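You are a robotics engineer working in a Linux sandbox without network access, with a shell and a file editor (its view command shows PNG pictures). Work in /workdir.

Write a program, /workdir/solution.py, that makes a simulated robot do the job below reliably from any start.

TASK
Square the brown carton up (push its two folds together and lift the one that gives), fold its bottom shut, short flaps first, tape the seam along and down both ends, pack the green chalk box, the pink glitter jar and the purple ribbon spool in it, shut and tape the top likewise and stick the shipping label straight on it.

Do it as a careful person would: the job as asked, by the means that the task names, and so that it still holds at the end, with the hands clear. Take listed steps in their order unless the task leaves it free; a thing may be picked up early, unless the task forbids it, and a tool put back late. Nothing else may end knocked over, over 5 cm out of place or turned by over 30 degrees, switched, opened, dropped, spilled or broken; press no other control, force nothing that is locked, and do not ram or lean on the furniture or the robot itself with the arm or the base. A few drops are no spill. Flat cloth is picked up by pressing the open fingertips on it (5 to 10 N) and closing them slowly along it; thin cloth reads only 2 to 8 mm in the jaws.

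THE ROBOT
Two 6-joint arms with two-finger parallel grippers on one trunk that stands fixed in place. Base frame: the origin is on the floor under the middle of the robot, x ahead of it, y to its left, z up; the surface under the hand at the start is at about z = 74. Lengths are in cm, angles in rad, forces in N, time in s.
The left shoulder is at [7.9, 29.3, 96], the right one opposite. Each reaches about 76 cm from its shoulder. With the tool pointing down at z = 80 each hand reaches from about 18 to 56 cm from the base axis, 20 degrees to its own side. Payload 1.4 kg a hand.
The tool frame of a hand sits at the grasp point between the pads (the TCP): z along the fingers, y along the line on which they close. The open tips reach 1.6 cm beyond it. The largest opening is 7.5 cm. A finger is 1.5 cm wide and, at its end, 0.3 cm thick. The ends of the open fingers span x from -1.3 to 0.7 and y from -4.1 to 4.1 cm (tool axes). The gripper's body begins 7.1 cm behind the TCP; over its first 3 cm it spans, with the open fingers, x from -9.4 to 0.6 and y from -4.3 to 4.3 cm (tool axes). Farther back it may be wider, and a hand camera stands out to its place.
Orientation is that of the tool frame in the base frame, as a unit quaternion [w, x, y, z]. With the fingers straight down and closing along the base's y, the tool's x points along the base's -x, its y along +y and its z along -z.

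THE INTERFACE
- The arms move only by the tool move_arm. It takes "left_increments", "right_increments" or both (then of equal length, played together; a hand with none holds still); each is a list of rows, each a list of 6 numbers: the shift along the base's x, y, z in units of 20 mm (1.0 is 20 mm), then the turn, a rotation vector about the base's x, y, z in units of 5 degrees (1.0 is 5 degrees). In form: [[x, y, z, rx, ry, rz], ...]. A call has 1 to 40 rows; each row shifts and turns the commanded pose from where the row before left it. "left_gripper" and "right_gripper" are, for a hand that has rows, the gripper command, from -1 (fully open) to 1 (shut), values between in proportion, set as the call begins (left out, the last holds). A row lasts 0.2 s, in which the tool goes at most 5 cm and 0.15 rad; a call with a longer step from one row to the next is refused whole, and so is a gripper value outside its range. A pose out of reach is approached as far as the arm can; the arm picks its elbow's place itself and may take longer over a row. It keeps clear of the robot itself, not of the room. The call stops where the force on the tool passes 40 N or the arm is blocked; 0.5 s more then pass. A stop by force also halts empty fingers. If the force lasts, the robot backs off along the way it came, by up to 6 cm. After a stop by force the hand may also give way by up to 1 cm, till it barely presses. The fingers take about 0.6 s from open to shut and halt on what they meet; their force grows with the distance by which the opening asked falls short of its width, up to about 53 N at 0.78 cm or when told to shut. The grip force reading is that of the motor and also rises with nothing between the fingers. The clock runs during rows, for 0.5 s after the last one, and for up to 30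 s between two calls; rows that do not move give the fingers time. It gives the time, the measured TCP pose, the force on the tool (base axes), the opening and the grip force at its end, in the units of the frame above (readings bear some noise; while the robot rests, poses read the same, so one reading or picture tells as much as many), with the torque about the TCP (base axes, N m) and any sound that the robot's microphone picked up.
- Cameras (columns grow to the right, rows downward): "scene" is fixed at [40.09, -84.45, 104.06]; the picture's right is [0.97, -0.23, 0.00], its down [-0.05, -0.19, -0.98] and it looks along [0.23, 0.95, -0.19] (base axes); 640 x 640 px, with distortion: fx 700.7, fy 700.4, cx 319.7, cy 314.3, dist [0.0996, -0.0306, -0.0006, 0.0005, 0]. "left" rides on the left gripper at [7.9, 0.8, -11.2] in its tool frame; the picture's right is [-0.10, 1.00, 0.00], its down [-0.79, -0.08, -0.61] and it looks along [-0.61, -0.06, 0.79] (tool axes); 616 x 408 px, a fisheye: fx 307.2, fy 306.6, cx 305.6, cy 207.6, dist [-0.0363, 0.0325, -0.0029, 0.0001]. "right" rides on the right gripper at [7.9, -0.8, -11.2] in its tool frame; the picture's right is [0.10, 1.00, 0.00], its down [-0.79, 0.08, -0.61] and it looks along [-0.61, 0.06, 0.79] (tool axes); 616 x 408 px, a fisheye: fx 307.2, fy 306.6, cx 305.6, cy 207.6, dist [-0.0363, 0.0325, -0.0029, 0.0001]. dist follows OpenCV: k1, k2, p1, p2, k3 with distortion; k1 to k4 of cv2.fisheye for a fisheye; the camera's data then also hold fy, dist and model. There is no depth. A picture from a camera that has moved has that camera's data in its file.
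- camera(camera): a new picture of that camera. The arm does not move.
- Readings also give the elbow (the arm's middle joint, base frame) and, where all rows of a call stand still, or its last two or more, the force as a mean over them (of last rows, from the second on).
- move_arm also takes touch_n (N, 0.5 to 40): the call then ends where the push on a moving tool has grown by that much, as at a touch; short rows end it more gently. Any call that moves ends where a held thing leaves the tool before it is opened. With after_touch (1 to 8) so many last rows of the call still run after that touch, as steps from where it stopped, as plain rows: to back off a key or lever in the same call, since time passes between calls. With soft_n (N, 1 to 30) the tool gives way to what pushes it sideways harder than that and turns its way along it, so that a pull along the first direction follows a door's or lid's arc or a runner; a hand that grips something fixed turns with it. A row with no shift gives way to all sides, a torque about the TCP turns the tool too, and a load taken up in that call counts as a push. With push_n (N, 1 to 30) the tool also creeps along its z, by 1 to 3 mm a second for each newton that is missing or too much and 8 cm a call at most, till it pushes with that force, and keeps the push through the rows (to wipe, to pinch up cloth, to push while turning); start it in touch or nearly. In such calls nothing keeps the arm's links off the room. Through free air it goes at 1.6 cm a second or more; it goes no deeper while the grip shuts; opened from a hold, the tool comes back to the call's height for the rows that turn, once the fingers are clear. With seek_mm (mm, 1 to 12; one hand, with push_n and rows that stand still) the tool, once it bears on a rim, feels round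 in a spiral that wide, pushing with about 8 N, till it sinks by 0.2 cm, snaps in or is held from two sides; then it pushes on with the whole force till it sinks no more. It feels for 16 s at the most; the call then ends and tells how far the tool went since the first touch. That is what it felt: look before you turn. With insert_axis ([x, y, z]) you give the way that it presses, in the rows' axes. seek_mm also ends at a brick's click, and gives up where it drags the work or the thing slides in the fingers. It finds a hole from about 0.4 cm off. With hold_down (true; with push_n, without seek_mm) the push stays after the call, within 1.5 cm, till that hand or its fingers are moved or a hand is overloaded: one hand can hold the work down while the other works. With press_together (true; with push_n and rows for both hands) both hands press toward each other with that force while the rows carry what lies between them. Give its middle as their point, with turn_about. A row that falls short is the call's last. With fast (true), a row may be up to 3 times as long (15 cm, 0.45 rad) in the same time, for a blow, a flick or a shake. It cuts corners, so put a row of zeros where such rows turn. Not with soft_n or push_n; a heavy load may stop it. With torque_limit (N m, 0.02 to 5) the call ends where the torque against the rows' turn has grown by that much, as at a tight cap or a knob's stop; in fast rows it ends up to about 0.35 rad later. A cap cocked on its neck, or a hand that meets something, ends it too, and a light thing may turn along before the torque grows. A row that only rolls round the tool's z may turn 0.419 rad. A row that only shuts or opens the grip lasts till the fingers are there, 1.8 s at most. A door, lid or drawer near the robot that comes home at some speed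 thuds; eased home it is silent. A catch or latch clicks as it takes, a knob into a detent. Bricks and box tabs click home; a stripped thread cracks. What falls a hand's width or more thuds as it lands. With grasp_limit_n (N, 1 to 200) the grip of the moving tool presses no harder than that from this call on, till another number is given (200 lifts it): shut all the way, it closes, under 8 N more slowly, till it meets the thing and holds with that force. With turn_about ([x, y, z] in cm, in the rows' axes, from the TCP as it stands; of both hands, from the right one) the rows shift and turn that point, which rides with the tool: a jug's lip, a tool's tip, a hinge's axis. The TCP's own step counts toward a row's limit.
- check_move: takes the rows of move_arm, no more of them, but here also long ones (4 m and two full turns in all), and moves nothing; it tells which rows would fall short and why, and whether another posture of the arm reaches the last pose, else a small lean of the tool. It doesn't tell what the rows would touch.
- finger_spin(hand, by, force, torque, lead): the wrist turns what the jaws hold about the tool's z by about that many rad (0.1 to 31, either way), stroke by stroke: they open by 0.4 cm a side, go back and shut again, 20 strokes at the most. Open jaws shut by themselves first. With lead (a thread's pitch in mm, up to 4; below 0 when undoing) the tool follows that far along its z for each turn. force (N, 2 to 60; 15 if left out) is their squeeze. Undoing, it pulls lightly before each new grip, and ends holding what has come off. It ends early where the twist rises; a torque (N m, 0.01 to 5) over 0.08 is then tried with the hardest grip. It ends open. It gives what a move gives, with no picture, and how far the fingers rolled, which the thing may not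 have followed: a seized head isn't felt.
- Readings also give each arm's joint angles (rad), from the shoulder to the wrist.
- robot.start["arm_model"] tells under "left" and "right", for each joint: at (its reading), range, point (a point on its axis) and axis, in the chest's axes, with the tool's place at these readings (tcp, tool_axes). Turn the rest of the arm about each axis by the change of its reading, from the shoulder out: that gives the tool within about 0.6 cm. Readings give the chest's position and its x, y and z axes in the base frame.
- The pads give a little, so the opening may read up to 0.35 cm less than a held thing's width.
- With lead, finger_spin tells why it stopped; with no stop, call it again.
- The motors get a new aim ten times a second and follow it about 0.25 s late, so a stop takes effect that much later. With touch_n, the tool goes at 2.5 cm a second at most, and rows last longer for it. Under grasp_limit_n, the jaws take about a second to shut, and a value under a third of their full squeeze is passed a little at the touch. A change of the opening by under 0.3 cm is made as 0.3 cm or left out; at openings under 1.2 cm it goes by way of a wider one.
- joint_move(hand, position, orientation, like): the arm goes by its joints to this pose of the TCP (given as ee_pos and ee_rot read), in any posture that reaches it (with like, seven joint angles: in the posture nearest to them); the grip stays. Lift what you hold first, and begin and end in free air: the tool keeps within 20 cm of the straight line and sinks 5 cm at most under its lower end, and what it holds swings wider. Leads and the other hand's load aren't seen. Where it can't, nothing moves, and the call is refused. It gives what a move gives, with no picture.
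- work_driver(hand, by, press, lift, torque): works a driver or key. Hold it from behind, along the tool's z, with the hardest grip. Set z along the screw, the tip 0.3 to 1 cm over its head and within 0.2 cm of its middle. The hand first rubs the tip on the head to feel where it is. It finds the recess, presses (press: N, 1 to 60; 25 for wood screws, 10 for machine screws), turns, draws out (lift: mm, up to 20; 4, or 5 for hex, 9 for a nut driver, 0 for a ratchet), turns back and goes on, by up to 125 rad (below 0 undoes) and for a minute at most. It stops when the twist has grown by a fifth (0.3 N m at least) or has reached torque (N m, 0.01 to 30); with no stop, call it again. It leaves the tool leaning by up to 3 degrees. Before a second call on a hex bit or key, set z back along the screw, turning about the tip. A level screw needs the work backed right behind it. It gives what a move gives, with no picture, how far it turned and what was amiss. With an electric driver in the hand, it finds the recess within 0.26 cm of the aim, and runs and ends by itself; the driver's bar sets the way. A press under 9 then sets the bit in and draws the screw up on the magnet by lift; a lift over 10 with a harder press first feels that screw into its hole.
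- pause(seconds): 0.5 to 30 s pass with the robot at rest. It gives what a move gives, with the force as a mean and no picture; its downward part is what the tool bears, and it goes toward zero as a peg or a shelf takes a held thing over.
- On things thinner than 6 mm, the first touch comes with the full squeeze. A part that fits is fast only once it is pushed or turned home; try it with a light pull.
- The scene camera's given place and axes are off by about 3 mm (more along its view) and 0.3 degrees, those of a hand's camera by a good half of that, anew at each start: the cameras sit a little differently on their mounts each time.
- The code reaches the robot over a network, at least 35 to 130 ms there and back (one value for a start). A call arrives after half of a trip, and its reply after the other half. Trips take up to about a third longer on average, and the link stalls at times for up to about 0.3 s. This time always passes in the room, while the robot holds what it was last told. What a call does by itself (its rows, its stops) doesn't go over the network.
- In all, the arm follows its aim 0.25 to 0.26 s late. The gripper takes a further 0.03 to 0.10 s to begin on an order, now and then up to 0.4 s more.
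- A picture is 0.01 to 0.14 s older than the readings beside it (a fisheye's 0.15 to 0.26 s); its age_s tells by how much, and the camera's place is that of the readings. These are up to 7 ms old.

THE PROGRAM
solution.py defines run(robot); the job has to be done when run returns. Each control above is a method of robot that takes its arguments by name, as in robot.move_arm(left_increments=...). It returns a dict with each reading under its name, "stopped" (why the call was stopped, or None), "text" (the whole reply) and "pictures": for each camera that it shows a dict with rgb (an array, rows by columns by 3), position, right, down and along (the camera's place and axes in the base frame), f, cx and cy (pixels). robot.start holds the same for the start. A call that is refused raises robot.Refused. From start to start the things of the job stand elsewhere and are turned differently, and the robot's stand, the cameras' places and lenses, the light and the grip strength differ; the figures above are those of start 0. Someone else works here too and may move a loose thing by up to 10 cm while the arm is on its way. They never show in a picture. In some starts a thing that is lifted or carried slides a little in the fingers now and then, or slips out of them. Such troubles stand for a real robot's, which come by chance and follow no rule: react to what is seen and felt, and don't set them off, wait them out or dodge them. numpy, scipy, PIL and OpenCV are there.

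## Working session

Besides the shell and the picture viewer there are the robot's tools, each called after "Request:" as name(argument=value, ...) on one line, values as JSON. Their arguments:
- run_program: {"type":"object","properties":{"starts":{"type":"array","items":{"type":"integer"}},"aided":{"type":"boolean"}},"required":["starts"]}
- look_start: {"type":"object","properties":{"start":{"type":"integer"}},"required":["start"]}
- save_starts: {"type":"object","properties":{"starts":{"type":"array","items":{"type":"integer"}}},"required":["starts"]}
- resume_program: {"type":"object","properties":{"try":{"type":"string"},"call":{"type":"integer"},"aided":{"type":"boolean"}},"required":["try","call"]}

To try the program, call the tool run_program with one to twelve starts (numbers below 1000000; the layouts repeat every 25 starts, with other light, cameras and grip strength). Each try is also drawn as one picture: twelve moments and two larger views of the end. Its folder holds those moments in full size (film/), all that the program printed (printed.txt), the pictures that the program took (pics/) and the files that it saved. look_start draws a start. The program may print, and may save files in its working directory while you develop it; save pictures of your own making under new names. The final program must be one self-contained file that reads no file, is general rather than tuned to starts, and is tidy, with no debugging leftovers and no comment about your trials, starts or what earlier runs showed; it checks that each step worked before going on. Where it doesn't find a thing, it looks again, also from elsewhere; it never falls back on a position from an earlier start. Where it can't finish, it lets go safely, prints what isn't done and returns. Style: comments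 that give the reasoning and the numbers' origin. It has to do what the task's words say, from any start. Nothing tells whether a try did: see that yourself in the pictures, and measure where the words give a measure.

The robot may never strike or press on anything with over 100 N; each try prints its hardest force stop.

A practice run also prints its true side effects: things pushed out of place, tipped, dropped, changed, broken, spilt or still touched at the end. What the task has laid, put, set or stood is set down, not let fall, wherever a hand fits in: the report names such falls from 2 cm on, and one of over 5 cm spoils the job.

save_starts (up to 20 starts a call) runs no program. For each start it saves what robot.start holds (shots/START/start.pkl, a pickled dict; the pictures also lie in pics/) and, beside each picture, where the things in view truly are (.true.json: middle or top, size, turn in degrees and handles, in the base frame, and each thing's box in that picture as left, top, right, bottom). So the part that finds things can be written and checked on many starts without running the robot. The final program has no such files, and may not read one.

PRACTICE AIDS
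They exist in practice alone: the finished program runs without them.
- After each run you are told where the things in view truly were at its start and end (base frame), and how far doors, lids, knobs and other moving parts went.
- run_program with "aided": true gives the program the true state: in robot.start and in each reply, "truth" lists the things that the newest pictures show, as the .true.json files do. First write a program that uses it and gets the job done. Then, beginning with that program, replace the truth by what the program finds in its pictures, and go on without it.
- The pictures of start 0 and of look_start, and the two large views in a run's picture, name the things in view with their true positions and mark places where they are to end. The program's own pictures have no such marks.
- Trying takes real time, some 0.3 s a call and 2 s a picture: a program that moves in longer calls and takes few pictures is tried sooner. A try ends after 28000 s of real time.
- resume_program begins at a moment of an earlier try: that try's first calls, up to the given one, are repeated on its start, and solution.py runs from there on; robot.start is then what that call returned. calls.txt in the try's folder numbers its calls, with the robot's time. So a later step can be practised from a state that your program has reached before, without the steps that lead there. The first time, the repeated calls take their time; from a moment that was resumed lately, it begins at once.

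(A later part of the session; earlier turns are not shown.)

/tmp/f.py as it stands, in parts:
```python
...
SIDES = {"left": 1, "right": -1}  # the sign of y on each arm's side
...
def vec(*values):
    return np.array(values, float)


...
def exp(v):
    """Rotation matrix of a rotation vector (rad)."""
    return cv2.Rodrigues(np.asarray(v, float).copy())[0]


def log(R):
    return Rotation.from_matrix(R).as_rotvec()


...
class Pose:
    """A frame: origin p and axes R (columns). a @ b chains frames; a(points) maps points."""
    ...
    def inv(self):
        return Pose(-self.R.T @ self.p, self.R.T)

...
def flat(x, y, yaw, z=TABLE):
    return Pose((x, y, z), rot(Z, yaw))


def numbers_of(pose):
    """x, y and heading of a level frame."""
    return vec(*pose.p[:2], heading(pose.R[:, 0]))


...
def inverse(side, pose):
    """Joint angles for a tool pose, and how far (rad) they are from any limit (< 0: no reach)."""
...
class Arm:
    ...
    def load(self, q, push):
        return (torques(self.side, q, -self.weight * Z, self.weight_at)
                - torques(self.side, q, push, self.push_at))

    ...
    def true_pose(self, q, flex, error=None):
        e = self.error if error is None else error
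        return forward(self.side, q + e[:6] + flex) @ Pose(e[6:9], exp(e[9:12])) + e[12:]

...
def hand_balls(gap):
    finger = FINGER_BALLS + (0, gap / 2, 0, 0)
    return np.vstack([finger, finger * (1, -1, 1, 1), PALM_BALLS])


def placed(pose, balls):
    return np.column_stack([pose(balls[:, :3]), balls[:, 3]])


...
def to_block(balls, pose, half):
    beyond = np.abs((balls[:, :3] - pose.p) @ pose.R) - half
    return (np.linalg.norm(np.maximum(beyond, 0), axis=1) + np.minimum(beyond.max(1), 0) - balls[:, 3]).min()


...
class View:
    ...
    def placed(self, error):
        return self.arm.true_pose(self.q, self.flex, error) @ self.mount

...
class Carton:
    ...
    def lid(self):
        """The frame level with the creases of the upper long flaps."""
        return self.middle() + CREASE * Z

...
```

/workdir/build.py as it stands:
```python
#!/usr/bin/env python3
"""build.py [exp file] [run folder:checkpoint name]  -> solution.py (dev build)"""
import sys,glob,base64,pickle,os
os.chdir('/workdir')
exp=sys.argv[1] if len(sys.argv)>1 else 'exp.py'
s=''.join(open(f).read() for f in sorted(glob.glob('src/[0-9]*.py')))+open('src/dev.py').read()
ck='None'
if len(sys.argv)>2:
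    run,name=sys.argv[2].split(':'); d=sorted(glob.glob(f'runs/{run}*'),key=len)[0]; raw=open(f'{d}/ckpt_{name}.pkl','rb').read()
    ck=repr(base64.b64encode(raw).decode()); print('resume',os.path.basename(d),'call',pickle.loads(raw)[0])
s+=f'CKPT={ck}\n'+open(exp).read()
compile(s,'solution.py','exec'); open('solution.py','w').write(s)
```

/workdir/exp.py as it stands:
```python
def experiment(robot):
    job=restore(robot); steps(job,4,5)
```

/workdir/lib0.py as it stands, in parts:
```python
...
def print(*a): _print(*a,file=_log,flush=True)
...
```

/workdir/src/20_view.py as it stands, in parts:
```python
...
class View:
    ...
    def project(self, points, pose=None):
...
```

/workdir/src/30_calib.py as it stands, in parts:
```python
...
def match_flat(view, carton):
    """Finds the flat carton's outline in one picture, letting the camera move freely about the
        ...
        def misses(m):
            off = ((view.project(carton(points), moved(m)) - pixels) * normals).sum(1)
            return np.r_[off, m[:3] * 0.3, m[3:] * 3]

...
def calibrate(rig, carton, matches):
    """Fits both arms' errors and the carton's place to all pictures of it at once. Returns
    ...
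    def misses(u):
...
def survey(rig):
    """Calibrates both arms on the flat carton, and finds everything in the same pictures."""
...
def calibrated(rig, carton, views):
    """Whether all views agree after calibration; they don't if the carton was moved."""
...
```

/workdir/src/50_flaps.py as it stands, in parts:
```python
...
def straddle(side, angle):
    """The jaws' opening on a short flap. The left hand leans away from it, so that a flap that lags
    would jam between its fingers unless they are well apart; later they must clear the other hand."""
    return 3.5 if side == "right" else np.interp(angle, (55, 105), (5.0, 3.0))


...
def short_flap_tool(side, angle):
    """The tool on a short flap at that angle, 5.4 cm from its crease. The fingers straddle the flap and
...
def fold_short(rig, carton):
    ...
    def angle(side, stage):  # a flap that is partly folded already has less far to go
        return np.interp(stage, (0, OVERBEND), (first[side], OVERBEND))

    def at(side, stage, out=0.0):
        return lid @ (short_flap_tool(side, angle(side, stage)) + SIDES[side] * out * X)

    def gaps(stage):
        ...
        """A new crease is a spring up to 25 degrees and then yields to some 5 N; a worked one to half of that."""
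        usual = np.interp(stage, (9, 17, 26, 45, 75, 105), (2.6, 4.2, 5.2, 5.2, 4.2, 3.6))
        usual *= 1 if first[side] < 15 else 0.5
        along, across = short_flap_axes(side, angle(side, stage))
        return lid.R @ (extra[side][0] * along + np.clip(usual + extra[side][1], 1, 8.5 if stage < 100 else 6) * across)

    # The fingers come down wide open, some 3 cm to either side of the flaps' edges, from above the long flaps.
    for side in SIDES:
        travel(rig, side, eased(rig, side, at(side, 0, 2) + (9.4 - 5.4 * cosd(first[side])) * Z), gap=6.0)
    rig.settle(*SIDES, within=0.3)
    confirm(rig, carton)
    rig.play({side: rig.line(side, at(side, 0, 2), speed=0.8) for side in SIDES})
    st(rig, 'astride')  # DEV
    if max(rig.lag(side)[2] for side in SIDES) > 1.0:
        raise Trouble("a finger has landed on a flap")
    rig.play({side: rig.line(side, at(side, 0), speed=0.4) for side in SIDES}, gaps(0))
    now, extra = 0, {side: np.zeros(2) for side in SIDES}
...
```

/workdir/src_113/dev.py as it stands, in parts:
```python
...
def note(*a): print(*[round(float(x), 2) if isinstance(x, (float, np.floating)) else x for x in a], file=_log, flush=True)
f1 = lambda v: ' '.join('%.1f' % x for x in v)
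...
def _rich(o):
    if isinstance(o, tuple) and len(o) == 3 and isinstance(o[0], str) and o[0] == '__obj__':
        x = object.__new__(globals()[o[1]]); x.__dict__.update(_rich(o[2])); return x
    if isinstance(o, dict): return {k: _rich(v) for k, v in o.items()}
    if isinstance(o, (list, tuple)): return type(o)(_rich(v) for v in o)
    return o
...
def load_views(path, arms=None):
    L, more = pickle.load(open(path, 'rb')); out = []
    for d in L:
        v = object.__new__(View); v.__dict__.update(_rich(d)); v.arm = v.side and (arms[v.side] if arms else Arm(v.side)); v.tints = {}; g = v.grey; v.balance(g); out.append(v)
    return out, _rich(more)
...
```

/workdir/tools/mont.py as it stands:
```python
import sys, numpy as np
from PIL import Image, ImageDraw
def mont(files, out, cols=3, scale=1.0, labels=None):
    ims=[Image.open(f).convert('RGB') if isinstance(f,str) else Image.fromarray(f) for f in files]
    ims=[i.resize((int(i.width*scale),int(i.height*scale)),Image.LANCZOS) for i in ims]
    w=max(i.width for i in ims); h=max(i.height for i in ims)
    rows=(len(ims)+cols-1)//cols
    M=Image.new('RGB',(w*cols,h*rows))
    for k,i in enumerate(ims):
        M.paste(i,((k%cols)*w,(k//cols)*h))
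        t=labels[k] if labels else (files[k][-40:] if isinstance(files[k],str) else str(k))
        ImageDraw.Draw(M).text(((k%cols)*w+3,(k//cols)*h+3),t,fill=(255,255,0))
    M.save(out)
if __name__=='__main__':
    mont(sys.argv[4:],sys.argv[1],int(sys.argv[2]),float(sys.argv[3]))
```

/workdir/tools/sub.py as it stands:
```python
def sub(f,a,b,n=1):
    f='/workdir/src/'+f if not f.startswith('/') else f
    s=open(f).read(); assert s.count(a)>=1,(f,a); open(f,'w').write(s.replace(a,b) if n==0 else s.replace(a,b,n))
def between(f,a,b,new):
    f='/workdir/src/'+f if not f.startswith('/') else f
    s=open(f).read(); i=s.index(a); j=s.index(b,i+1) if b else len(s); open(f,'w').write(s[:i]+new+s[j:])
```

```bash
cd /workdir; cat tools/dev.py; cat > /tmp/c.py <<'EOF'
exec(open('/workdir/tools/dev.py').read())
near=(Pose((0,7.15,3.5)),vec(10,0.15,3.5)); far=(Pose((0,-7.15,3.5)),vec(10,0.15,3.5))
print('stage hand-hand | R near, far | L near, far')
for a in (0,20,35,45,58,66,75,85,105,120,138):
    B={s:placed(short_flap_tool(s,a),hand_balls(straddle(s,a))) for s in SIDES}
    d=cdist(B['left'][:,:3],B['right'][:,:3])-B['left'][:,3:]-B['right'][:,3]
    i,j=np.unravel_index(d.argmin(),d.shape)
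    def w(s,blk):
        k=min(range(len(B[s])),key=lambda k:to_block(B[s][k:k+1],*blk)); return '%.1f@%s'%(to_block(B[s],*blk),f1(hand_balls(3)[k,:3]))
    print(a,'%.1f'%d.min(),f1(hand_balls(3)[i,:3]),'/',f1(hand_balls(3)[j,:3]),'|',w('right',near),w('right',far),'|',w('left',near),w('left',far))
EOF
python3 /tmp/c.py; grep -i -n "calib\|resid\|offset" runs/132_start212/log.txt | head; sed -n 1,30p runs/132_start212/log.txt | cut -c1-220
```

```text
import os,sys,glob,pickle,json
sys.path.insert(0,'/workdir/tools')
_c=os.getcwd(); os.chdir('/tmp')
for _f in sorted(glob.glob('/workdir/src/[0-9]*.py'))+['/workdir/src/dev.py']: exec(compile(open(_f).read(),_f,'exec'))
os.chdir(_c); _log=sys.stdout
import camlib as cl
from mont import mont
def ortho(v, frame, xr, yr, z=0, s=30, step=2):
    xs = np.arange(xr[0], xr[1], 1 / s); ys = np.arange(yr[1], yr[0], -1 / s); gx, gy = np.meshgrid(xs, ys)
    px = v.project(frame(np.column_stack([gx.ravel(), gy.ravel(), np.full(gx.size, z)]))).astype(np.float32).reshape(*gx.shape, 2)
    im = cv2.remap(np.ascontiguousarray(v.rgb), px[..., 0], px[..., 1], cv2.INTER_CUBIC)
    if step:
        for x in range(int(np.ceil(xr[0] / step)) * step, int(xr[1]) + 1, step):
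            c = int((x - xr[0]) * s); cv2.putText(im, str(x), (c + 2, 12), 0, 0.4, (255, 255, 0))
            for y in range(int(np.ceil(yr[0] / step)) * step, int(yr[1]) + 1, step):
                r = int((yr[1] - y) * s); cv2.circle(im, (c, r), 1, (0, 255, 0), -1); cv2.putText(im, str(y), (2, r), 0, 0.4, (255, 255, 0))
    return im
def save(im, name='a'): cv2.imwrite(f'/workdir/view/{name}.png', np.ascontiguousarray(im[..., ::-1]))
def gamma(im, g=0.6): return (255 * (im / 255.0) ** g).astype(np.uint8)
def overlay(patch, parts, size=300):
    k=size/patch.size; im=cv2.resize(cv2.remap(np.ascontiguousarray(patch.view.rgb),patch.source,None,cv2.INTER_CUBIC),(size,size),interpolation=cv2.INTER_CUBIC); im=gamma(im,0.8)
    hid=cv2.resize(cv2.remap(patch.view.hidden,patch.source,None,cv2.INTER_NEAREST),(size,size)); im[hid>0,2]=np.minimum(255,im[hid>0,2].astype(int)+60)
    for pts,c in parts:
        l=(pts-patch.pose.p)@patch.pose.R; px=(l[:,:2]/np.maximum(l[:,2:],2)*patch.focal+patch.size/2+0.5)*k-0.5
        cv2.polylines(im,[cv2.convexHull((16*px).astype(np.int32))],True,(0,255,255) if c else (255,255,0),1,cv2.LINE_AA,4)
    return im
def grid(ims,cols):
    ims=list(ims)+[ims[0]*0]*(-len(ims)%cols); return np.vstack([np.hstack(ims[i:i+cols]) for i in range(0,len(ims),cols)])
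def tint_im(patch,c,size=300):
    t=cv2.resize(patch.tint(c),(size,size)); return np.dstack([(127+127*t).astype(np.uint8)]*3)
class StartRobot:
    def __init__(s,k): s.start=pickle.load(open(f'/workdir/shots/{k}/start.pkl','rb'))
    def camera(s,camera): return s.start
stage hand-hand | R near, far | L near, far
0 11.0 -0.8 1.6 1.1 / -3.0 2.7 -4.7 | 3.9@-0.6 2.7 -5.0 5.8@-1.5 -1.8 -0.3 | 4.2@-2.6 -2.2 -2.2 6.5@0.2 -1.6 1.1
20 7.3 -0.1 1.8 -0.3 / -3.0 2.7 -4.7 | 4.0@-0.6 2.7 -5.0 5.6@-1.5 -1.8 -0.3 | 3.1@-5.6 -2.7 -5.3 6.5@-0.1 -1.8 -0.3
35 4.8 -0.1 1.8 -0.3 / -3.0 2.7 -4.7 | 3.8@-0.6 2.7 -5.0 5.3@-2.6 -2.2 -2.2 | 1.8@-5.6 -2.7 -5.3 6.4@-0.4 -2.2 -2.2
45 3.3 -0.4 2.2 -2.2 / -3.0 2.7 -4.7 | 3.6@-0.6 2.7 -5.0 5.1@-2.6 -2.2 -2.2 | 0.9@-5.6 -2.7 -5.3 6.4@-0.4 -2.2 -2.2
58 2.0 -2.6 2.2 -2.2 / -3.0 2.7 -4.7 | 3.5@-0.6 2.7 -5.0 4.8@-5.6 -2.7 -5.3 | 0.1@-5.6 -2.7 -5.3 5.4@-0.1 1.8 -0.3
66 1.6 -2.6 2.2 -2.2 / -3.0 2.7 -4.7 | 3.3@-0.6 2.7 -5.0 4.3@-5.6 -2.7 -5.3 | -0.0@-5.6 -2.7 -5.3 4.7@-0.4 2.2 -2.2
75 1.5 -2.6 2.2 -2.2 / -3.0 2.7 -4.7 | 3.0@-0.8 0.0 -7.4 3.6@-8.1 -2.7 -6.0 | -0.0@-5.6 -2.7 -5.3 4.0@-0.4 2.2 -2.2
85 1.3 -8.1 2.7 -6.0 / -0.8 2.9 -7.4 | 2.5@-0.8 2.9 -7.4 2.8@-8.1 -2.7 -6.0 | 0.2@-5.6 -2.7 -5.3 3.3@-0.6 2.7 -5.0
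105 0.9 -8.1 2.7 -6.0 / -4.3 2.9 -7.4 | 2.0@-0.8 2.9 -7.4 1.4@-8.1 -2.7 -6.0 | 0.3@-8.1 -2.7 -6.0 2.0@-0.8 2.9 -7.4
120 1.3 -8.1 2.7 -6.0 / -4.3 2.9 -7.4 | 1.3@3.5 0.0 -12.5 0.8@-8.1 -2.7 -6.0 | 1.4@-7.8 -2.9 -7.4 1.3@-0.8 2.9 -7.4
138 1.7 -8.1 2.7 -6.0 / -4.3 2.9 -7.4 | 0.4@3.5 0.0 -12.5 0.7@-8.1 -2.7 -6.0 | 1.0@-7.8 -2.9 -7.4 1.3@-0.8 2.9 -7.4
3:calibration 19 [196] 0.7 [ 53.2 -19.6 110.3]
11:offset [-0.9  0.6  0. ]
  sees flat carton [ 53.4 -20.8 111. ] 0.93 3
  scenes [np.float64(0.78), np.float64(1.0)]
calibration 19 [196] 0.7 [ 53.2 -19.6 110.3]
  sees leaflet [ 75.9 -17.8   0.5] 0.66 21
  sees feeder [63.3 16.4 12.2] 0.63 21
  sees gun [ 72.1 -56.1  11.7] 0.69 21
  sees chalk box [40.4  5.1 94.5] 0.54 21
  sees ribbon spool [48.5 10.6  0. ] 0.66 21
  sees glitter jar [55.2 10.7  0. ] 0.38 21
  sees glitter jar [57.  10.9  0. ] 0.49 2
offset [-0.9  0.6  0. ]
CKPT 1 45 88.0
===== 1 make room
  place to fold and tape [ 46.5 -13.  137. ] 1.2
  place to fold and tape [ 50.  -14.5 137. ] 1.2
  place to pack [40. -2. 70.] 0.66
  stand 26 90 left [135, 1]
  place to square the carton [ 45. -25.  81.] 0.73
  CPU 45 21.09 MB 451
  hover 47 chalk box [ -9.7 -10.2 157.4] 0.0
      err -6.3 4.5 yaw -23.1
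  sees chalk box [47.2  2.8 97.8] 0.78 2
  hover 53 chalk box [-0.1  0.1 -1. ] 0.82
      err -0.0 0.8 yaw 1.8
  hover 59 chalk box [-0.  -0.1  0.1] 0.86
      err 0.0 0.9 yaw 1.8
#60 chalk box l tip 46.7 4.9 74.6 lag -0.2 -0.0 -0.2 (0 0 0) F (0 1 0) g 5.21
    chalk box in box 23.3 0.6 5.5 tilt 0 in hand -2.4 -0.7 1.2
  moves chalk box left [47.1  2.7 96.8] [38. 32. 80.] 3
  hover 71 ribbon spool [1.4 0.1 0. ] 0.67
```

```bash
cd /workdir; cat src/30_calib.py
```

```text
# ---------------------------------------------------------------- the flat carton
# Frame: origin on the table under its middle, x from the raised fold (where the long wall
# lies on top) to the low fold, y along the folds. Sizes are fitted to its outline in pictures.

def flat_outline(slots):
    """Edges of the flat carton's upper face, which slopes from 1.25 cm to 0.76 at the low fold."""
    segments = [((-17, -4.5, 1.25), (-17, 4.5, 1.25), -X), ((17, -4.2, 0.76), (17, 4.2, 0.76), X)]
    for g in (1, -1):
        segments += [((-16.2, 12.12 * g, 1.25), (2.2, 12.12 * g, 1.25), g * Y),
                     ((3.8, 11.8 * g, 1.23), (16.1, 11.8 * g, 0.79), g * Y),
                     ((-16.67, 5.6 * g, 1.25), (-16.67, 11.6 * g, 1.25), -X),
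                     ((16.62, 5.4 * g, 0.77), (16.62, 11.3 * g, 0.77), X)]
        if slots:
            segments += [((2.65, 5.8 * g, 1.25), (2.65, 11.2 * g, 1.25), X),
                         ((3.28, 5.8 * g, 1.24), (3.28, 11.2 * g, 1.24), -X)]
    return sample_edges(segments)


def match_flat(view, carton):
    """Finds the flat carton's outline in one picture, letting the camera move freely about the
    tool. Returns model points, their pixels and the edges' normals, or None."""
    channel, first = view.brown(), view.pose
    pivot, move = first(vec(0, 0, 13)), np.zeros(6)

    def moved(m):
        return first.turned(exp(m[3:]), pivot) + m[:3]

    for reach in (35, 20, 10, 4, 2.5, 2):
        points, outward, along = flat_outline(reach < 5)
        view.pose = moved(move)
        pixels, normals, ok = view.edges(channel, carton(points), outward @ carton.R.T, along @ carton.R.T, reach, 12)
        view.pose = first
        if ok.sum() < 40:
            return None
        points, pixels, normals = points[ok], pixels[ok], normals[ok]

        def misses(m):
            off = ((view.project(carton(points), moved(m)) - pixels) * normals).sum(1)
            return np.r_[off, m[:3] * 0.3, m[3:] * 3]

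        move = least_squares(misses, move, loss="cauchy", f_scale=max(0.5, reach / 5), max_nfev=12).x
    close = np.abs(misses(move)[:-6]) < 1.0
    return (points[close], pixels[close], normals[close]) if close.sum() > 90 else None


def calibrate(rig, carton, matches):
    """Fits both arms' errors and the carton's place to all pictures of it at once. Returns
    whether that worked."""
    # How far each unknown is expected to be off: joint zeros, hand mount, the arm's foot;
    # then the fixed camera (3 mm and 0.3 degrees by its data sheet).
    arm_spread = np.r_[np.radians([1, 1.5, 1.5, 3, 2, 2]), [0.3] * 3, np.radians([0.5] * 3), [0.25] * 3]
    spread = np.r_[arm_spread, arm_spread, [0.3] * 3, np.radians([0.3] * 3)]

    def misses(u):
        e, place, out = u[:36] * spread, flat(*u[36:]), [u[:36] * 2.5]
        for view, (points, pixels, normals) in matches:
            if view.arm is None:
                pose = view.pose @ Pose(e[30:33], exp(e[33:]))
            else:
                pose = view.placed(e[:15] if view.arm.side == "left" else e[15:30])
            out.append(((view.project(place(points), pose) - pixels) * normals).sum(1) * 0.5)
        return np.concatenate(out)

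    u = least_squares(misses, np.r_[np.zeros(36), numbers_of(carton)], max_nfev=10).x
    note("calibration", len(matches), [len(m[0]) for v, m in matches if v.arm is None], 2 * np.median(np.abs(misses(u)[36:])), u[36:])  # DEV
    if 2 * np.median(np.abs(misses(u)[36:])) > 0.7:  # pixels; a sound fit leaves about 0.45
        return False
    for side, error in zip(SIDES, (u[:30] * spread[:30]).reshape(2, 15)):
        arm = rig.arms[side]
        q = arm.joints(arm.aim)[0]
        arm.error = error
        arm.aim = arm.true_pose(q, arm.flex(q, arm.push))
    rig.scene_error = Pose(u[30:33] * spread[30:33], exp(u[33:36] * spread[33:]))
    put(rig, "flat carton", flat(*u[36:]))
    return True


def survey(rig):
    """Calibrates both arms on the flat carton, and finds everything in the same pictures."""
    def unhidden(view):
        return view.sample(1.0 - view.hidden, carton(flat_outline(False)[0])).mean()

    rig.room, rig.scene_error = dict(UNKNOWN), Pose()
    views = [rig.look(side) for side in SIDES]
    rig.play({side: rig.swing(side, PARK[side]) for side in SIDES})
    for _ in range(3):
        views.append(rig.look("scene"))
        if not recognise(rig, views, "flat carton"):
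            find(rig, "flat carton", "right")
        carton, scenes = rig.things["flat carton"], []
        for side in ("right", "left"):
            # Eight postures with the joints set as differently as can be, visited nearest first.
            options = vantages(rig, side, carton.p, (30, 38, 46), (10, 30, 50), ("unseen", "flat carton"))
            spread, chosen = vec(2, 1, 1, 1, 1, 0.6), options[:1]
            for _ in range(min(8, len(options)) - 1):
                chosen.append(max(options, key=lambda a: min(np.linalg.norm((a[0] - b[0]) * spread) for b in chosen)))
            while chosen:
                nearest = np.argmin([np.abs(q - rig.arms[side].read).max() for q, _, _ in chosen])
                views.append(look_from(rig, side, chosen.pop(nearest)[2]))
                if not scenes or unhidden(scenes[-1]) < 0.97:  # a parked hand may hide it from the fixed camera
                    scenes.append(rig.look("scene"))
            park(rig, side)
        note("  scenes", [round(unhidden(view), 2) for view in scenes])  # DEV
        views += [max(scenes, key=unhidden), rig.look("scene")]
        if calibrated(rig, carton, views):
            break
        views = []
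    else:
        raise Trouble("the arms could not be calibrated")
    take_stock(rig, views)
    dump_views('survey.pkl', views, carton=carton, truth=rig.robot.ever)  # DEV


def calibrated(rig, carton, views):
    """Whether all views agree after calibration; they don't if the carton was moved."""
    # Only the slots between the flaps tell its two ends apart.
    options = [(turned, [(view, match) for view in views if (match := match_flat(view, turned))])
               for turned in (carton, carton @ Pose(R=rot(Z, 180)))]
    carton, matches = max(options, key=lambda option: sum(len(match[0]) for _, match in option[1]))
    if len(matches) < 0.7 * len(views) or not calibrate(rig, carton, matches):
        return False
    for view in views:
        view.pose = view.placed(view.arm.error) if view.arm else view.pose @ rig.scene_error
    return True


def take_stock(rig, views):
    rig.things["table"] = search_table(views, rig.things["flat carton"])
    for name in ("leaflet", "feeder", "gun", "chalk box", "ribbon spool", "glitter jar"):
        if not recognise(rig, views, name):
            find(rig, name, "left")
    for name in UNKNOWN:
        del rig.room[name]
```

```bash
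cd /workdir; grep -h "^calibration" runs/1[12]*/log.txt runs/13*/log.txt | awk '{for(i=1;i<=NF;i++) if($i ~ /\]$/){print $(i+1); break}}' | sort -n | tr '\n' ' '; echo; grep -h "^offset" runs/1[12]*/log.txt | tr '\n' ' ' | sed 's/offset//g' | cut -c1-1500; echo; cat > /tmp/c.py <<'EOF'
exec(open('/workdir/tools/dev.py').read())
run=sys.argv[1]
job,off,ever=_rich(pickle.load(open(f'/workdir/runs/{run}/ckpt_1.pkl','rb'))[1])
views,more=load_views(f'/workdir/runs/{run}/survey.pkl',job.rig.arms)
carton=job.rig.things['flat carton']
ims=[]
for k,v in enumerate(views):
    m=match_flat(v,carton)
    if not m: print(k,v.arm and v.arm.side,None); continue
    p,px,n=m; r=((v.project(carton(p))-px)*n).sum(1)
    print(k,v.arm and v.arm.side,len(p),'res med %.2f mean %.2f'%(np.median(np.abs(r)),r.mean()), v.arm and np.round(v.joints if hasattr(v,'joints') else 0,2))
for s in SIDES:
    e=job.rig.arms[s].error; print(s,np.degrees(e[:6]),e[6:9],np.degrees(e[9:12]),e[12:])
print(job.rig.scene_error.p,np.degrees(log(job.rig.scene_error.R)))
EOF
python3 /tmp/c.py 132_start212; sed -n 1,139p src/20_view.py
```

```text
                           0.38 0.38 0.4 0.41 0.41 0.43 0.44 0.49 0.52 0.7 
 [-0.6  0.3  0. ]  [-0.4 -1.   0. ]  [0.1 0.3 0. ]  [-0.6  0.3  0. ]  [-1.9  0.4  0. ]  [ 0.5 -0.4  0. ]  [-0.9  0.1  0. ]  [-0.4  0.7  0. ]  [-1.3  0.2  0. ]  [-0.7  0.6  0. ]  [-0.3  0.9  0. ]  [-0.9  0.4  0. ]  [0.2 1.7 0. ]  [-0.8  0.3  0. ]  [-0.3 -0.9  0. ]  [-0.8 -0.3  0. ]  [-0.7 -0.3  0. ]  [-1.7  0.2  0. ]  [ 0.5 -0.5  0. ]  [-0.9  0.2  0. ]  [-1.2  0.2  0. ]  [-0.6  0.8  0. ]  [-0.7  0.7  0. ]  [0.1 0.3 0. ]  [0.2 1.6 0. ]  [-1.2  0.5  0. ]  [-0.3 -0.6  0. ]  [-0.9  0.8  0. ]  [-0.9  0.8  0. ]  [-0.4  0.8  0. ]  [-0.5  0.5  0. ]  [-0.   0.8  0. ]  [0.1 0.9 0. ]  [-1.3  0.4  0. ] 

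0 left 101 res med 9.77 mean 4.48 0
1 right 143 res med 0.79 mean -0.22 0
2 None None
3 right 169 res med 0.27 mean 0.06 0
4 right 173 res med 0.52 mean 0.19 0
5 right 181 res med 0.42 mean 0.35 0
6 right 125 res med 0.31 mean -0.09 0
7 right 148 res med 0.55 mean 0.20 0
8 right 187 res med 0.47 mean 0.24 0
9 right 153 res med 0.39 mean -0.20 0
10 right 193 res med 0.53 mean 0.33 0
11 left 184 res med 0.75 mean -0.27 0
12 left 165 res med 1.30 mean -0.50 0
13 left 191 res med 1.14 mean 0.15 0
14 left 143 res med 1.27 mean 0.19 0
15 left 162 res med 1.74 mean -0.12 0
16 left 184 res med 0.68 mean -0.48 0
17 left 186 res med 1.13 mean -0.78 0
18 left 149 res med 0.68 mean 0.15 0
19 None 196 res med 0.85 mean -0.07 None
20 None None
left [ 1.  -1.3  0.1  1.4  1.7  1.6] [ 0.2  0.4 -0.5] [ 0.7 -0.7 -0.2] [ 0.6  0.7 -0.1]
right [ 1.1 -1.2  0.5 -1.3 -1.6  0.1] [-0.1  0.  -0.2] [-0.   0.1 -0. ] [-0.5 -0.9  0. ]
[-0.1 -0.2  0.1] [ 0.2 -0.6 -0.6]


# ---------------------------------------------------------------- pictures

# Colours as (log R/G, log B/G) against the grey table, which takes out the light and the
# camera's cast, and the angle (degrees) by which a pixel's hue may differ. Read off pictures.
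TINTS = {"card": (0.21, -0.31, 12), "orange": (0.42, -0.8, 12), "blue": (-0.47, 0.42, 20),
         "green": (-0.6, -0.27, 20), "slate": (-0.08, 0.12, 35)}


class View:
    """A picture and its camera: projection both ways, and where each colour is."""

    def __init__(self, picture, arm=None, reading=None):
        self.rgb = np.asarray(picture["rgb"])[..., :3]
        self.focal = vec(picture["f"], picture.get("fy", picture["f"]))
        self.centre = vec(picture["cx"], picture["cy"])
        self.dist = np.array(picture.get("dist", np.zeros(5)), float)
        self.fisheye = picture.get("model") == "fisheye"
        self.pose = Pose(picture["position"], np.column_stack([picture[k] for k in ("right", "down", "along")]))
        self.arm = arm
        if arm is not None:
            self.mount = reading.inv() @ self.pose
            self.q, self.flex = arm.read, arm.flex(arm.read, arm.push)
            self.pose = self.placed(arm.error)
        self.hidden = np.zeros(self.rgb.shape[:2], np.uint8)
        self.tints = {}

    def placed(self, error):
        return self.arm.true_pose(self.q, self.flex, error) @ self.mount

    def project(self, points, pose=None):
        pose = pose or self.pose
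        local, k = (np.atleast_2d(points) - pose.p) @ pose.R, self.dist
        if self.fisheye:
            r = np.hypot(local[:, 0], local[:, 1]) + 1e-9
            t = np.minimum(np.arctan2(r, local[:, 2]), 1.6)
            xy = local[:, :2] * (t * np.polyval([k[3], k[2], k[1], k[0], 1], t * t) / r)[:, None]
        else:
            xy = np.clip(local[:, :2] / np.maximum(local[:, 2:], 1e-3), -1.2, 1.2)
            a, b = xy.T
            r2 = a * a + b * b
            xy = xy * np.polyval([k[4], k[1], k[0], 1], r2)[:, None] + np.column_stack(
                [2 * k[2] * a * b + k[3] * (r2 + 2 * a * a), k[2] * (r2 + 2 * b * b) + 2 * k[3] * a * b])
        return xy * self.focal + self.centre

    def sample(self, channel, points):
        """A channel's values where points appear; nil outside the picture."""
        return map_coordinates(channel, self.project(points).T[::-1], order=1)

    def hide(self, groups):
        """Marks what the arms cover. groups: lists of balls, each list a convex piece."""
        for balls in groups:
            rays = balls[:, :3] - self.pose.p
            far = np.linalg.norm(rays, axis=1)
            seen = (rays @ self.pose.R[:, 2] > 0.3 * far) & (far > balls[:, 3] + 1)
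            if seen.any():
                radii = self.focal[0] * np.tan(np.arcsin(balls[seen, 3] / far[seen]).clip(0, 0.8))
                rims = self.project(balls[seen, :3])[:, None] + radii[:, None, None] * circle(1, 0, 12)[:, :2]
                cv2.fillConvexPoly(self.hidden, cv2.convexHull(rims.reshape(-1, 2).astype(np.int32)), 1)

    def balance(self, last):
        """Measures colours against the table's, or against last where too little of it is in view."""
        rgb = gaussian_filter(self.rgb.astype(np.float32), (0.7, 0.7, 0)) + 3
        spots = table_grid(vec(35, -60), vec(65, 25), 1.0).reshape(-1, 3)
        seen = np.column_stack([self.sample(rgb[..., k] * (1 - self.hidden), spots) for k in range(3)])
        # Only spots that are bright and nearly grey count; how nearly, depends on whether the cast is known.
        cast, spread = (1, 1.35) if last is None else (last / last[1], 1.12)
        seen = seen[(seen.min(1) > 60) & (seen.max(1) < spread * (seen / cast).min(1))]
        self.grey = last
        if len(seen) > 300 or last is None:
            seen = seen if len(seen) else np.full((1, 3), 140.0)
            self.grey = np.median(seen[seen[:, 1] > 0.7 * np.percentile(seen[:, 1], 80)], 0)  # shadows left out
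        rgb /= self.grey
        self.light, self.chroma = rgb[..., 1], np.log(rgb[..., ::2] / rgb[..., 1:2])

    def tint(self, name):
        """For each pixel: 1 where it has that colour, -1 where it has another, 0 where one cannot tell."""
        if name not in self.tints:
            strength = np.linalg.norm(self.chroma, axis=2)
            if name == "white":  # 1.5 times as bright as the table and more; the closing fills in print
                score = 6 * (cv2.morphologyEx(self.light, cv2.MORPH_CLOSE, np.ones((5, 5))) - 1.25 - strength)
            elif name == "table":
                score = np.minimum(25 * (0.09 - strength), 6 * np.minimum(self.light - 0.45, 1.3 - self.light))
            else:
                *colour, spread = TINTS[name]
                basis = np.array([colour, (-colour[1], colour[0])])
                along, across = (self.chroma @ basis.T / np.dot(colour, colour)).transpose(2, 0, 1)
                off = np.degrees(np.abs(np.arctan2(across, along)))
                score = np.minimum(4 * along - (3 if name == "orange" else 2), 3 * (1 - off / spread))
                if name == "slate":
                    score = np.minimum(score, 8 * (0.7 - self.light))
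            black = (self.light < 0.5) & (strength < 0.09) | (self.light < 0.1)  # grippers, print, the lens's rim
            self.tints[name] = np.where(black | (self.hidden > 0), 0, np.clip(score, -1, 1)).astype(np.float32)
        return self.tints[name]

    def edges(self, channel, points, outward, along, reach, least):
        """For points on a model's edges: the pixel within reach px where channel drops most
        on the way out, the edge's normal in the picture, and whether the drop is over least."""
        pixels = self.project(points)
        tangent = self.project(points + 0.1 * along) - pixels
        normal = tangent[:, ::-1] * (1, -1) / (np.linalg.norm(tangent, axis=1)[:, None] + 1e-9)
        normal *= np.sign(((self.project(points + 0.1 * outward) - pixels) * normal).sum(1))[:, None]
        t = np.arange(-reach - 2, reach + 2.01, 0.5)
        track = pixels[:, None] + normal[:, None] * t[None, :, None]
        values = map_coordinates(channel, [track[..., 1], track[..., 0]], order=1, cval=np.nan)
        drop = np.nan_to_num(values[:, :-4] - values[:, 4:])
        i, rows = np.clip(drop.argmax(1), 1, drop.shape[1] - 2), np.arange(len(points))
        a, b, c = drop[rows, i - 1], drop[rows, i], drop[rows, i + 1]
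        offset = t[i + 2] + 0.5 * np.clip((a - c) / (2 * (a - 2 * b + c) - 1e-9), -1, 1)
        return pixels + normal * offset[:, None], normal, b > least

    def brown(self):
        """Red less blue: high on card, about nil on the grey table and on the card's dark edges."""
        rgb = self.rgb.astype(np.float32)
        return gaussian_filter(rgb[..., 0] - rgb[..., 2], 0.7)


def sample_edges(segments, spacing=0.7):
    """(start, end, outward) segments as points with their outward and along directions."""
    points, outward, along = [], [], []
    for a, b, out in segments:
        a, b = np.asarray(a, float), np.asarray(b, float)
        for t in np.linspace(0, 1, int(np.linalg.norm(b - a) / spacing) + 2):
            points.append(a + t * (b - a))
            outward.append(out)
            along.append(unit(b - a))
    return np.array(points), np.array(outward, float), np.array(along)


def table_grid(low, high, step, z=TABLE):
    """Points on a level, as an array by x and y."""
    x, y = np.meshgrid(np.arange(low[0], high[0], step), np.arange(low[1], high[1], step), indexing="ij")
    return np.stack([x, y, np.full_like(x, z)], axis=2)


def circle(radius, z, count=24):
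    turn = np.linspace(0, 360, count, endpoint=False)
    return np.column_stack([radius * cosd(turn), radius * sind(turn), np.full(count, z)])
```

```bash
cd /workdir; cat > /tmp/c.py <<'EOF'
exec(open('/workdir/tools/dev.py').read())
runs=[os.path.dirname(f) for f in sorted(glob.glob('/workdir/runs/1[0-3]*/survey.pkl'))]
runs=runs[int(sys.argv[1])::2]
for run in runs:
    try:
        job,off,ever=_rich(pickle.load(open(f'{run}/ckpt_1.pkl','rb'))[1])
        views,more=load_views(f'{run}/survey.pkl',job.rig.arms)
    except Exception as e: print(run,'x',repr(e)[:40]); continue
    carton=job.rig.things['flat carton']; R=[]
    for k,v in enumerate(views):
        m=match_flat(v,carton)
        if m:
            p,px,n=m; r=((v.project(carton(p))-px)*n).sum(1); R.append((np.median(np.abs(r)),k,len(p)))
    R.sort(reverse=True)
    print(os.path.basename(run),len(R),'med %.2f'%np.median([r[0] for r in R]),' '.join('%.1f@%d(%d)'%r for r in R[:2]),flush=True)
EOF
(python3 /tmp/c.py 0 > /tmp/o0 & python3 /tmp/c.py 1 > /tmp/o1; wait); cat /tmp/o0 /tmp/o1 | sort -t' ' -k5 -n -r | awk 'NR<=14 || NR%8==0'; cat /tmp/o0 /tmp/o1 | wc -l
```

```text
132_start212 19 med 0.68 9.8@0(101) 1.7@15(162)
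109_start156 19 med 0.58 5.1@0(130) 1.2@16(167)
113_start181 17 med 0.50 4.4@0(119) 1.2@15(158)
104_start131 18 med 0.59 4.4@0(106) 1.1@15(154)
110_start153 17 med 0.58 2.5@0(123) 0.8@6(180)
127_start153 18 med 0.49 2.4@0(123) 1.0@6(180)
110_start158 19 med 0.43 1.7@14(161) 0.8@8(172)
110_start155 19 med 0.43 1.7@19(135) 1.7@2(130)
113_start182 20 med 0.47 1.6@10(160) 1.0@4(97)
109_start151 20 med 0.50 1.3@1(94) 1.1@7(185)
104_start108 18 med 0.39 1.3@14(162) 0.6@7(123)
113_start188 20 med 0.45 1.2@13(168) 1.1@16(122)
127_start167 19 med 0.50 1.1@8(161) 0.9@0(101)
127_start161 20 med 0.43 1.1@10(120) 0.8@4(117)
113_start178 19 med 0.50 1.1@14(155) 0.8@8(167)
110_start152 19 med 0.45 1.0@10(172) 0.9@7(150)
127_start175 19 med 0.45 0.8@6(126) 0.7@19(190)
109_start166 20 med 0.42 0.8@15(177) 0.8@18(135)
113_start184 20 med 0.37 0.7@15(181) 0.7@10(181)
127_start200 19 med 0.41 0.6@19(187) 0.6@14(144)
60
```

```bash
cd /workdir; cat > /tmp/e.py <<'EOF'
exec(open('/workdir/tools/sub.py').read())
between('30_calib.py','    def misses(u):\n        e, place, out','    for side, error in zip(SIDES','''    def misses(u):
        """For each picture, by how many pixels its edges are off."""
        e, place = u[:36] * spread, flat(*u[36:])
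        for view, (points, pixels, normals) in matches:
            if view.arm is None:
                pose = view.pose @ Pose(e[30:33], exp(e[33:]))
            else:
                pose = view.placed(e[:15] if view.arm.side == "left" else e[15:30])
            yield ((view.project(place(points), pose) - pixels) * normals).sum(1)

    u = np.r_[np.zeros(36), numbers_of(carton)]
    for _ in range(3):
        u = least_squares(lambda u: np.concatenate([5 * u[:36], *misses(u)]), u, max_nfev=10).x
        errors = [np.median(np.abs(miss)) for miss in misses(u)]
        note("calibration", len(matches), [len(m[0]) for v, m in matches if v.arm is None], np.median(errors), max(errors), u[36:])  # DEV
        if max(errors) < 2:
            break
        del matches[np.argmax(errors)]  # the outline was mistaken in that picture, which bends the whole fit
    if max(errors) >= 2 or np.median(errors) > 0.7:  # a sound fit leaves about 0.45
        return False
''')
sub('50_flaps.py','''    def at(side, stage, out=0.0):
        return lid @ (short_flap_tool(side, angle(side, stage)) + SIDES[side] * out * X)
''','''    def at(side, stage):
        return lid @ short_flap_tool(side, angle(side, stage))

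    def astride(side):  # with the flap's edge midway between the fingers
        return at(side, 0) + SIDES[side] * np.interp(first[side], (0, 50), (2, 0)) * lid.R[:, 0]
''')
sub('50_flaps.py','at(side, 0, 2)','astride(side)',0)
EOF
python3 /tmp/e.py; grep -n "astride" src/50_flaps.py
cat > /tmp/c.py <<'EOF'
exec(open('/workdir/tools/dev.py').read())
import time
for run in sys.argv[1:]:
    job,off,ever=_rich(pickle.load(open(f'/workdir/runs/{run}/ckpt_1.pkl','rb'))[1]); rig=job.rig
    views,more=load_views(f'/workdir/runs/{run}/survey.pkl',rig.arms)
    carton=rig.things['flat carton']; old={s:rig.arms[s].error.copy() for s in SIDES}
    for v in views:
        if v.arm is None: v.pose=v.pose@rig.scene_error.inv()
    M=[(v,m) for v in views if (m:=match_flat(v,carton))]
    t=time.process_time(); print(run,calibrate(rig,carton,M),'%.1f s'%(time.process_time()-t))
    for s in SIDES:
        a=rig.arms[s]; q=inverse(s,flat(46.5,-13,137)@Pose((0,0,17))@short_flap_tool(s,75))[0]
        print('  ',s,'shift',a.true_pose(q,0*q,a.error).p-a.true_pose(q,0*q,old[s]).p)
EOF
python3 /tmp/c.py 132_start212 109_start156 113_start181 104_start131 110_start153 110_start155 127_start200 110_start158
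```

```text
45:    def astride(side):  # with the flap's edge midway between the fingers
60:        travel(rig, side, eased(rig, side, astride(side) + (9.4 - 5.4 * cosd(first[side])) * Z), gap=6.0)
63:    rig.play({side: rig.line(side, astride(side), speed=0.8) for side in SIDES})
64:    st(rig, 'astride')  # DEV
calibration 19 [196] 0.45 1.39 [ 53.7 -19.6 108.8]
132_start212 True 1.0 s
   left shift [-0.1 -0.5 -0.3]
   right shift [ 0.5  0.  -0. ]
calibration 19 [161, 161] 0.58 5.11 [ 49.3 -21.4 121.1]
calibration 18 [161, 161] 0.39 1.0 [ 49.6 -21.4 120.4]
109_start156 True 1.9 s
   left shift [-0.1 -0.2 -0.1]
   right shift [ 0.2  0.  -0. ]
calibration 17 [] 0.42 0.72 [ 49.5 -21.1 120.6]
113_start181 True 1.0 s
   left shift [ 0.1  0.  -0.3]
   right shift [0.5 0.3 0. ]
calibration 18 [180, 176] 0.43 0.92 [ 49.5 -21.2 120.5]
104_start131 True 1.2 s
   left shift [ 0.1 -0.2 -0.2]
   right shift [ 0.3  0.1 -0.1]
calibration 17 [] 0.58 2.52 [ 45.1 -20.1 123.4]
calibration 16 [] 0.45 0.84 [ 45.2 -20.1 123. ]
110_start153 True 1.7 s
   left shift [-0.  -0.1 -0. ]
   right shift [ 0.1 -0.   0. ]
calibration 19 [130, 135] 0.43 1.72 [ 50.5 -29.6 120.2]
110_start155 True 1.0 s
   left shift [-0. -0. -0.]
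   right shift [-0.  0.  0.]
calibration 19 [187] 0.41 0.6 [49.  -9.2  2.8]
127_start200 True 1.0 s
   left shift [-0.  0. -0.]
   right shift [-0. -0.  0.]
calibration 19 [147, 141] 0.41 0.77 [ 47.5 -22.5  89.2]
110_start158 True 1.1 s
   left shift [-0.   0.1 -0.2]
   right shift [ 0.1 -0.   0. ]
```

```bash
cd /workdir; cat > /tmp/c.py <<'EOF'
exec(open('/workdir/tools/dev.py').read())
import time
for run in sys.argv[1:]:
    job,off,ever=_rich(pickle.load(open(f'/workdir/runs/{run}/ckpt_1.pkl','rb'))[1]); rig=job.rig
    views,more=load_views(f'/workdir/runs/{run}/survey.pkl',rig.arms)
    carton=more['carton']; old={s:rig.arms[s].error.copy() for s in SIDES}
    for v in views:
        v.pose=v.pose@rig.scene_error.inv() if v.arm is None else v.placed(np.zeros(15))
    for p in range(2):
        t=time.process_time(); print(run,calibrated(rig,carton,views),'%.1f s'%(time.process_time()-t))
        for s in SIDES:
            a=rig.arms[s]; q=inverse(s,flat(46.5,-13,137)@Pose((0,0,17))@short_flap_tool(s,75))[0]
            print('  ',s,'shift',a.true_pose(q,0*q,a.error).p-a.true_pose(q,0*q,old[s]).p,end='')
        print(); carton=rig.things['flat carton']
        for v in views:
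            if v.arm is None: v.pose=v.pose@rig.scene_error.inv()
EOF
python3 /tmp/c.py 132_start212 109_start156 113_start181 104_start131 110_start153  127_start200 110_start158 113_start182
```

```text
calibration 19 [196] 0.68 10.7 [ 53.2 -19.6 110.3]
calibration 18 [196] 0.38 0.92 [ 53.8 -19.6 108.4]
132_start212 True 4.0 s
   left shift [-0.  -0.5 -0.2]   right shift [ 0.6  0.1 -0. ]
calibration 19 [196] 0.68 10.69 [ 53.2 -19.6 110.3]
calibration 18 [196] 0.38 0.92 [ 53.8 -19.6 108.4]
132_start212 True 3.9 s
   left shift [-0.  -0.5 -0.2]   right shift [ 0.6  0.1 -0. ]
calibration 20 [161, 161] 0.58 5.13 [ 49.3 -21.4 121.1]
calibration 19 [161, 161] 0.37 1.01 [ 49.6 -21.4 120.4]
109_start156 True 4.4 s
   left shift [-0.1 -0.2 -0.1]   right shift [0.2 0.  0. ]
calibration 19 [161, 161] 0.58 5.11 [ 49.3 -21.4 121.1]
calibration 18 [161, 161] 0.39 0.99 [ 49.6 -21.4 120.4]
109_start156 True 3.9 s
   left shift [-0.1 -0.2 -0.1]   right shift [ 0.2  0.  -0. ]
calibration 19 [164, 163] 0.49 3.92 [ 49.  -21.4 121.6]
calibration 18 [164, 163] 0.38 0.67 [ 49.5 -21.3 120.6]
113_start181 True 3.8 s
   left shift [ 0.1 -0.1 -0.2]   right shift [0.4 0.1 0. ]
calibration 17 [] 0.42 0.72 [ 49.5 -21.1 120.6]
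113_start181 True 2.7 s
   left shift [ 0.1  0.  -0.3]   right shift [0.5 0.3 0. ]
calibration 20 [180, 176] 0.55 3.77 [ 49.1 -21.2 121.7]
calibration 19 [180, 176] 0.41 0.93 [ 49.5 -21.2 120.5]
104_start131 True 4.2 s
   left shift [ 0.1 -0.2 -0.2]   right shift [0.4 0.1 0. ]
calibration 18 [180, 176] 0.57 4.71 [ 49.1 -21.3 121.7]
calibration 17 [180, 176] 0.45 0.93 [ 49.5 -21.2 120.5]
104_start131 True 3.8 s
   left shift [ 0.1 -0.2 -0.2]   right shift [ 0.3  0.1 -0.1]
calibration 17 [] 0.58 2.52 [ 45.1 -20.1 123.4]
calibration 16 [] 0.45 0.84 [ 45.2 -20.1 123. ]
110_start153 True 3.5 s
   left shift [-0.  -0.1 -0. ]   right shift [ 0.1 -0.   0. ]
calibration 17 [] 0.58 2.5 [ 45.1 -20.1 123.4]
calibration 16 [] 0.46 0.84 [ 45.2 -20.1 123. ]
110_start153 True 3.3 s
   left shift [-0.  -0.1 -0. ]   right shift [ 0.1 -0.   0. ]
calibration 19 [187] 0.41 0.6 [49.  -9.2  2.8]
127_start200 True 3.0 s
   left shift [ 0. -0.  0.]   right shift [-0.  0.  0.]
calibration 19 [187] 0.41 0.6 [49.  -9.2  2.8]
127_start200 True 3.0 s
   left shift [-0.  0. -0.]   right shift [-0. -0.  0.]
calibration 16 [147, 141] 0.38 0.76 [ 47.5 -22.4  89.4]
110_start158 True 2.8 s
   left shift [0. 0. 0.]   right shift [-0.  0.  0.]
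calibration 19 [147, 141] 0.41 0.77 [ 47.5 -22.5  89.2]
110_start158 True 2.8 s
   left shift [-0.   0.1 -0.2]   right shift [ 0.1 -0.   0. ]
calibration 20 [193, 194] 0.47 1.6 [ 49.  -18.9 112.7]
113_start182 True 3.0 s
   left shift [-0.  0. -0.]   right shift [-0.  0. -0.]
calibration 20 [193, 194] 0.45 1.46 [ 49.  -18.9 112.7]
113_start182 True 2.6 s
   left shift [ 0.  0. -0.]   right shift [-0.   0.1  0. ]
```

```bash
cd /workdir; cp tools/exp_all.py exp.py; cat exp.py; ./build.py
```

```text
def experiment(robot):
    job=Job(Rig(Counted(robot))); steps(job,0,12)
```

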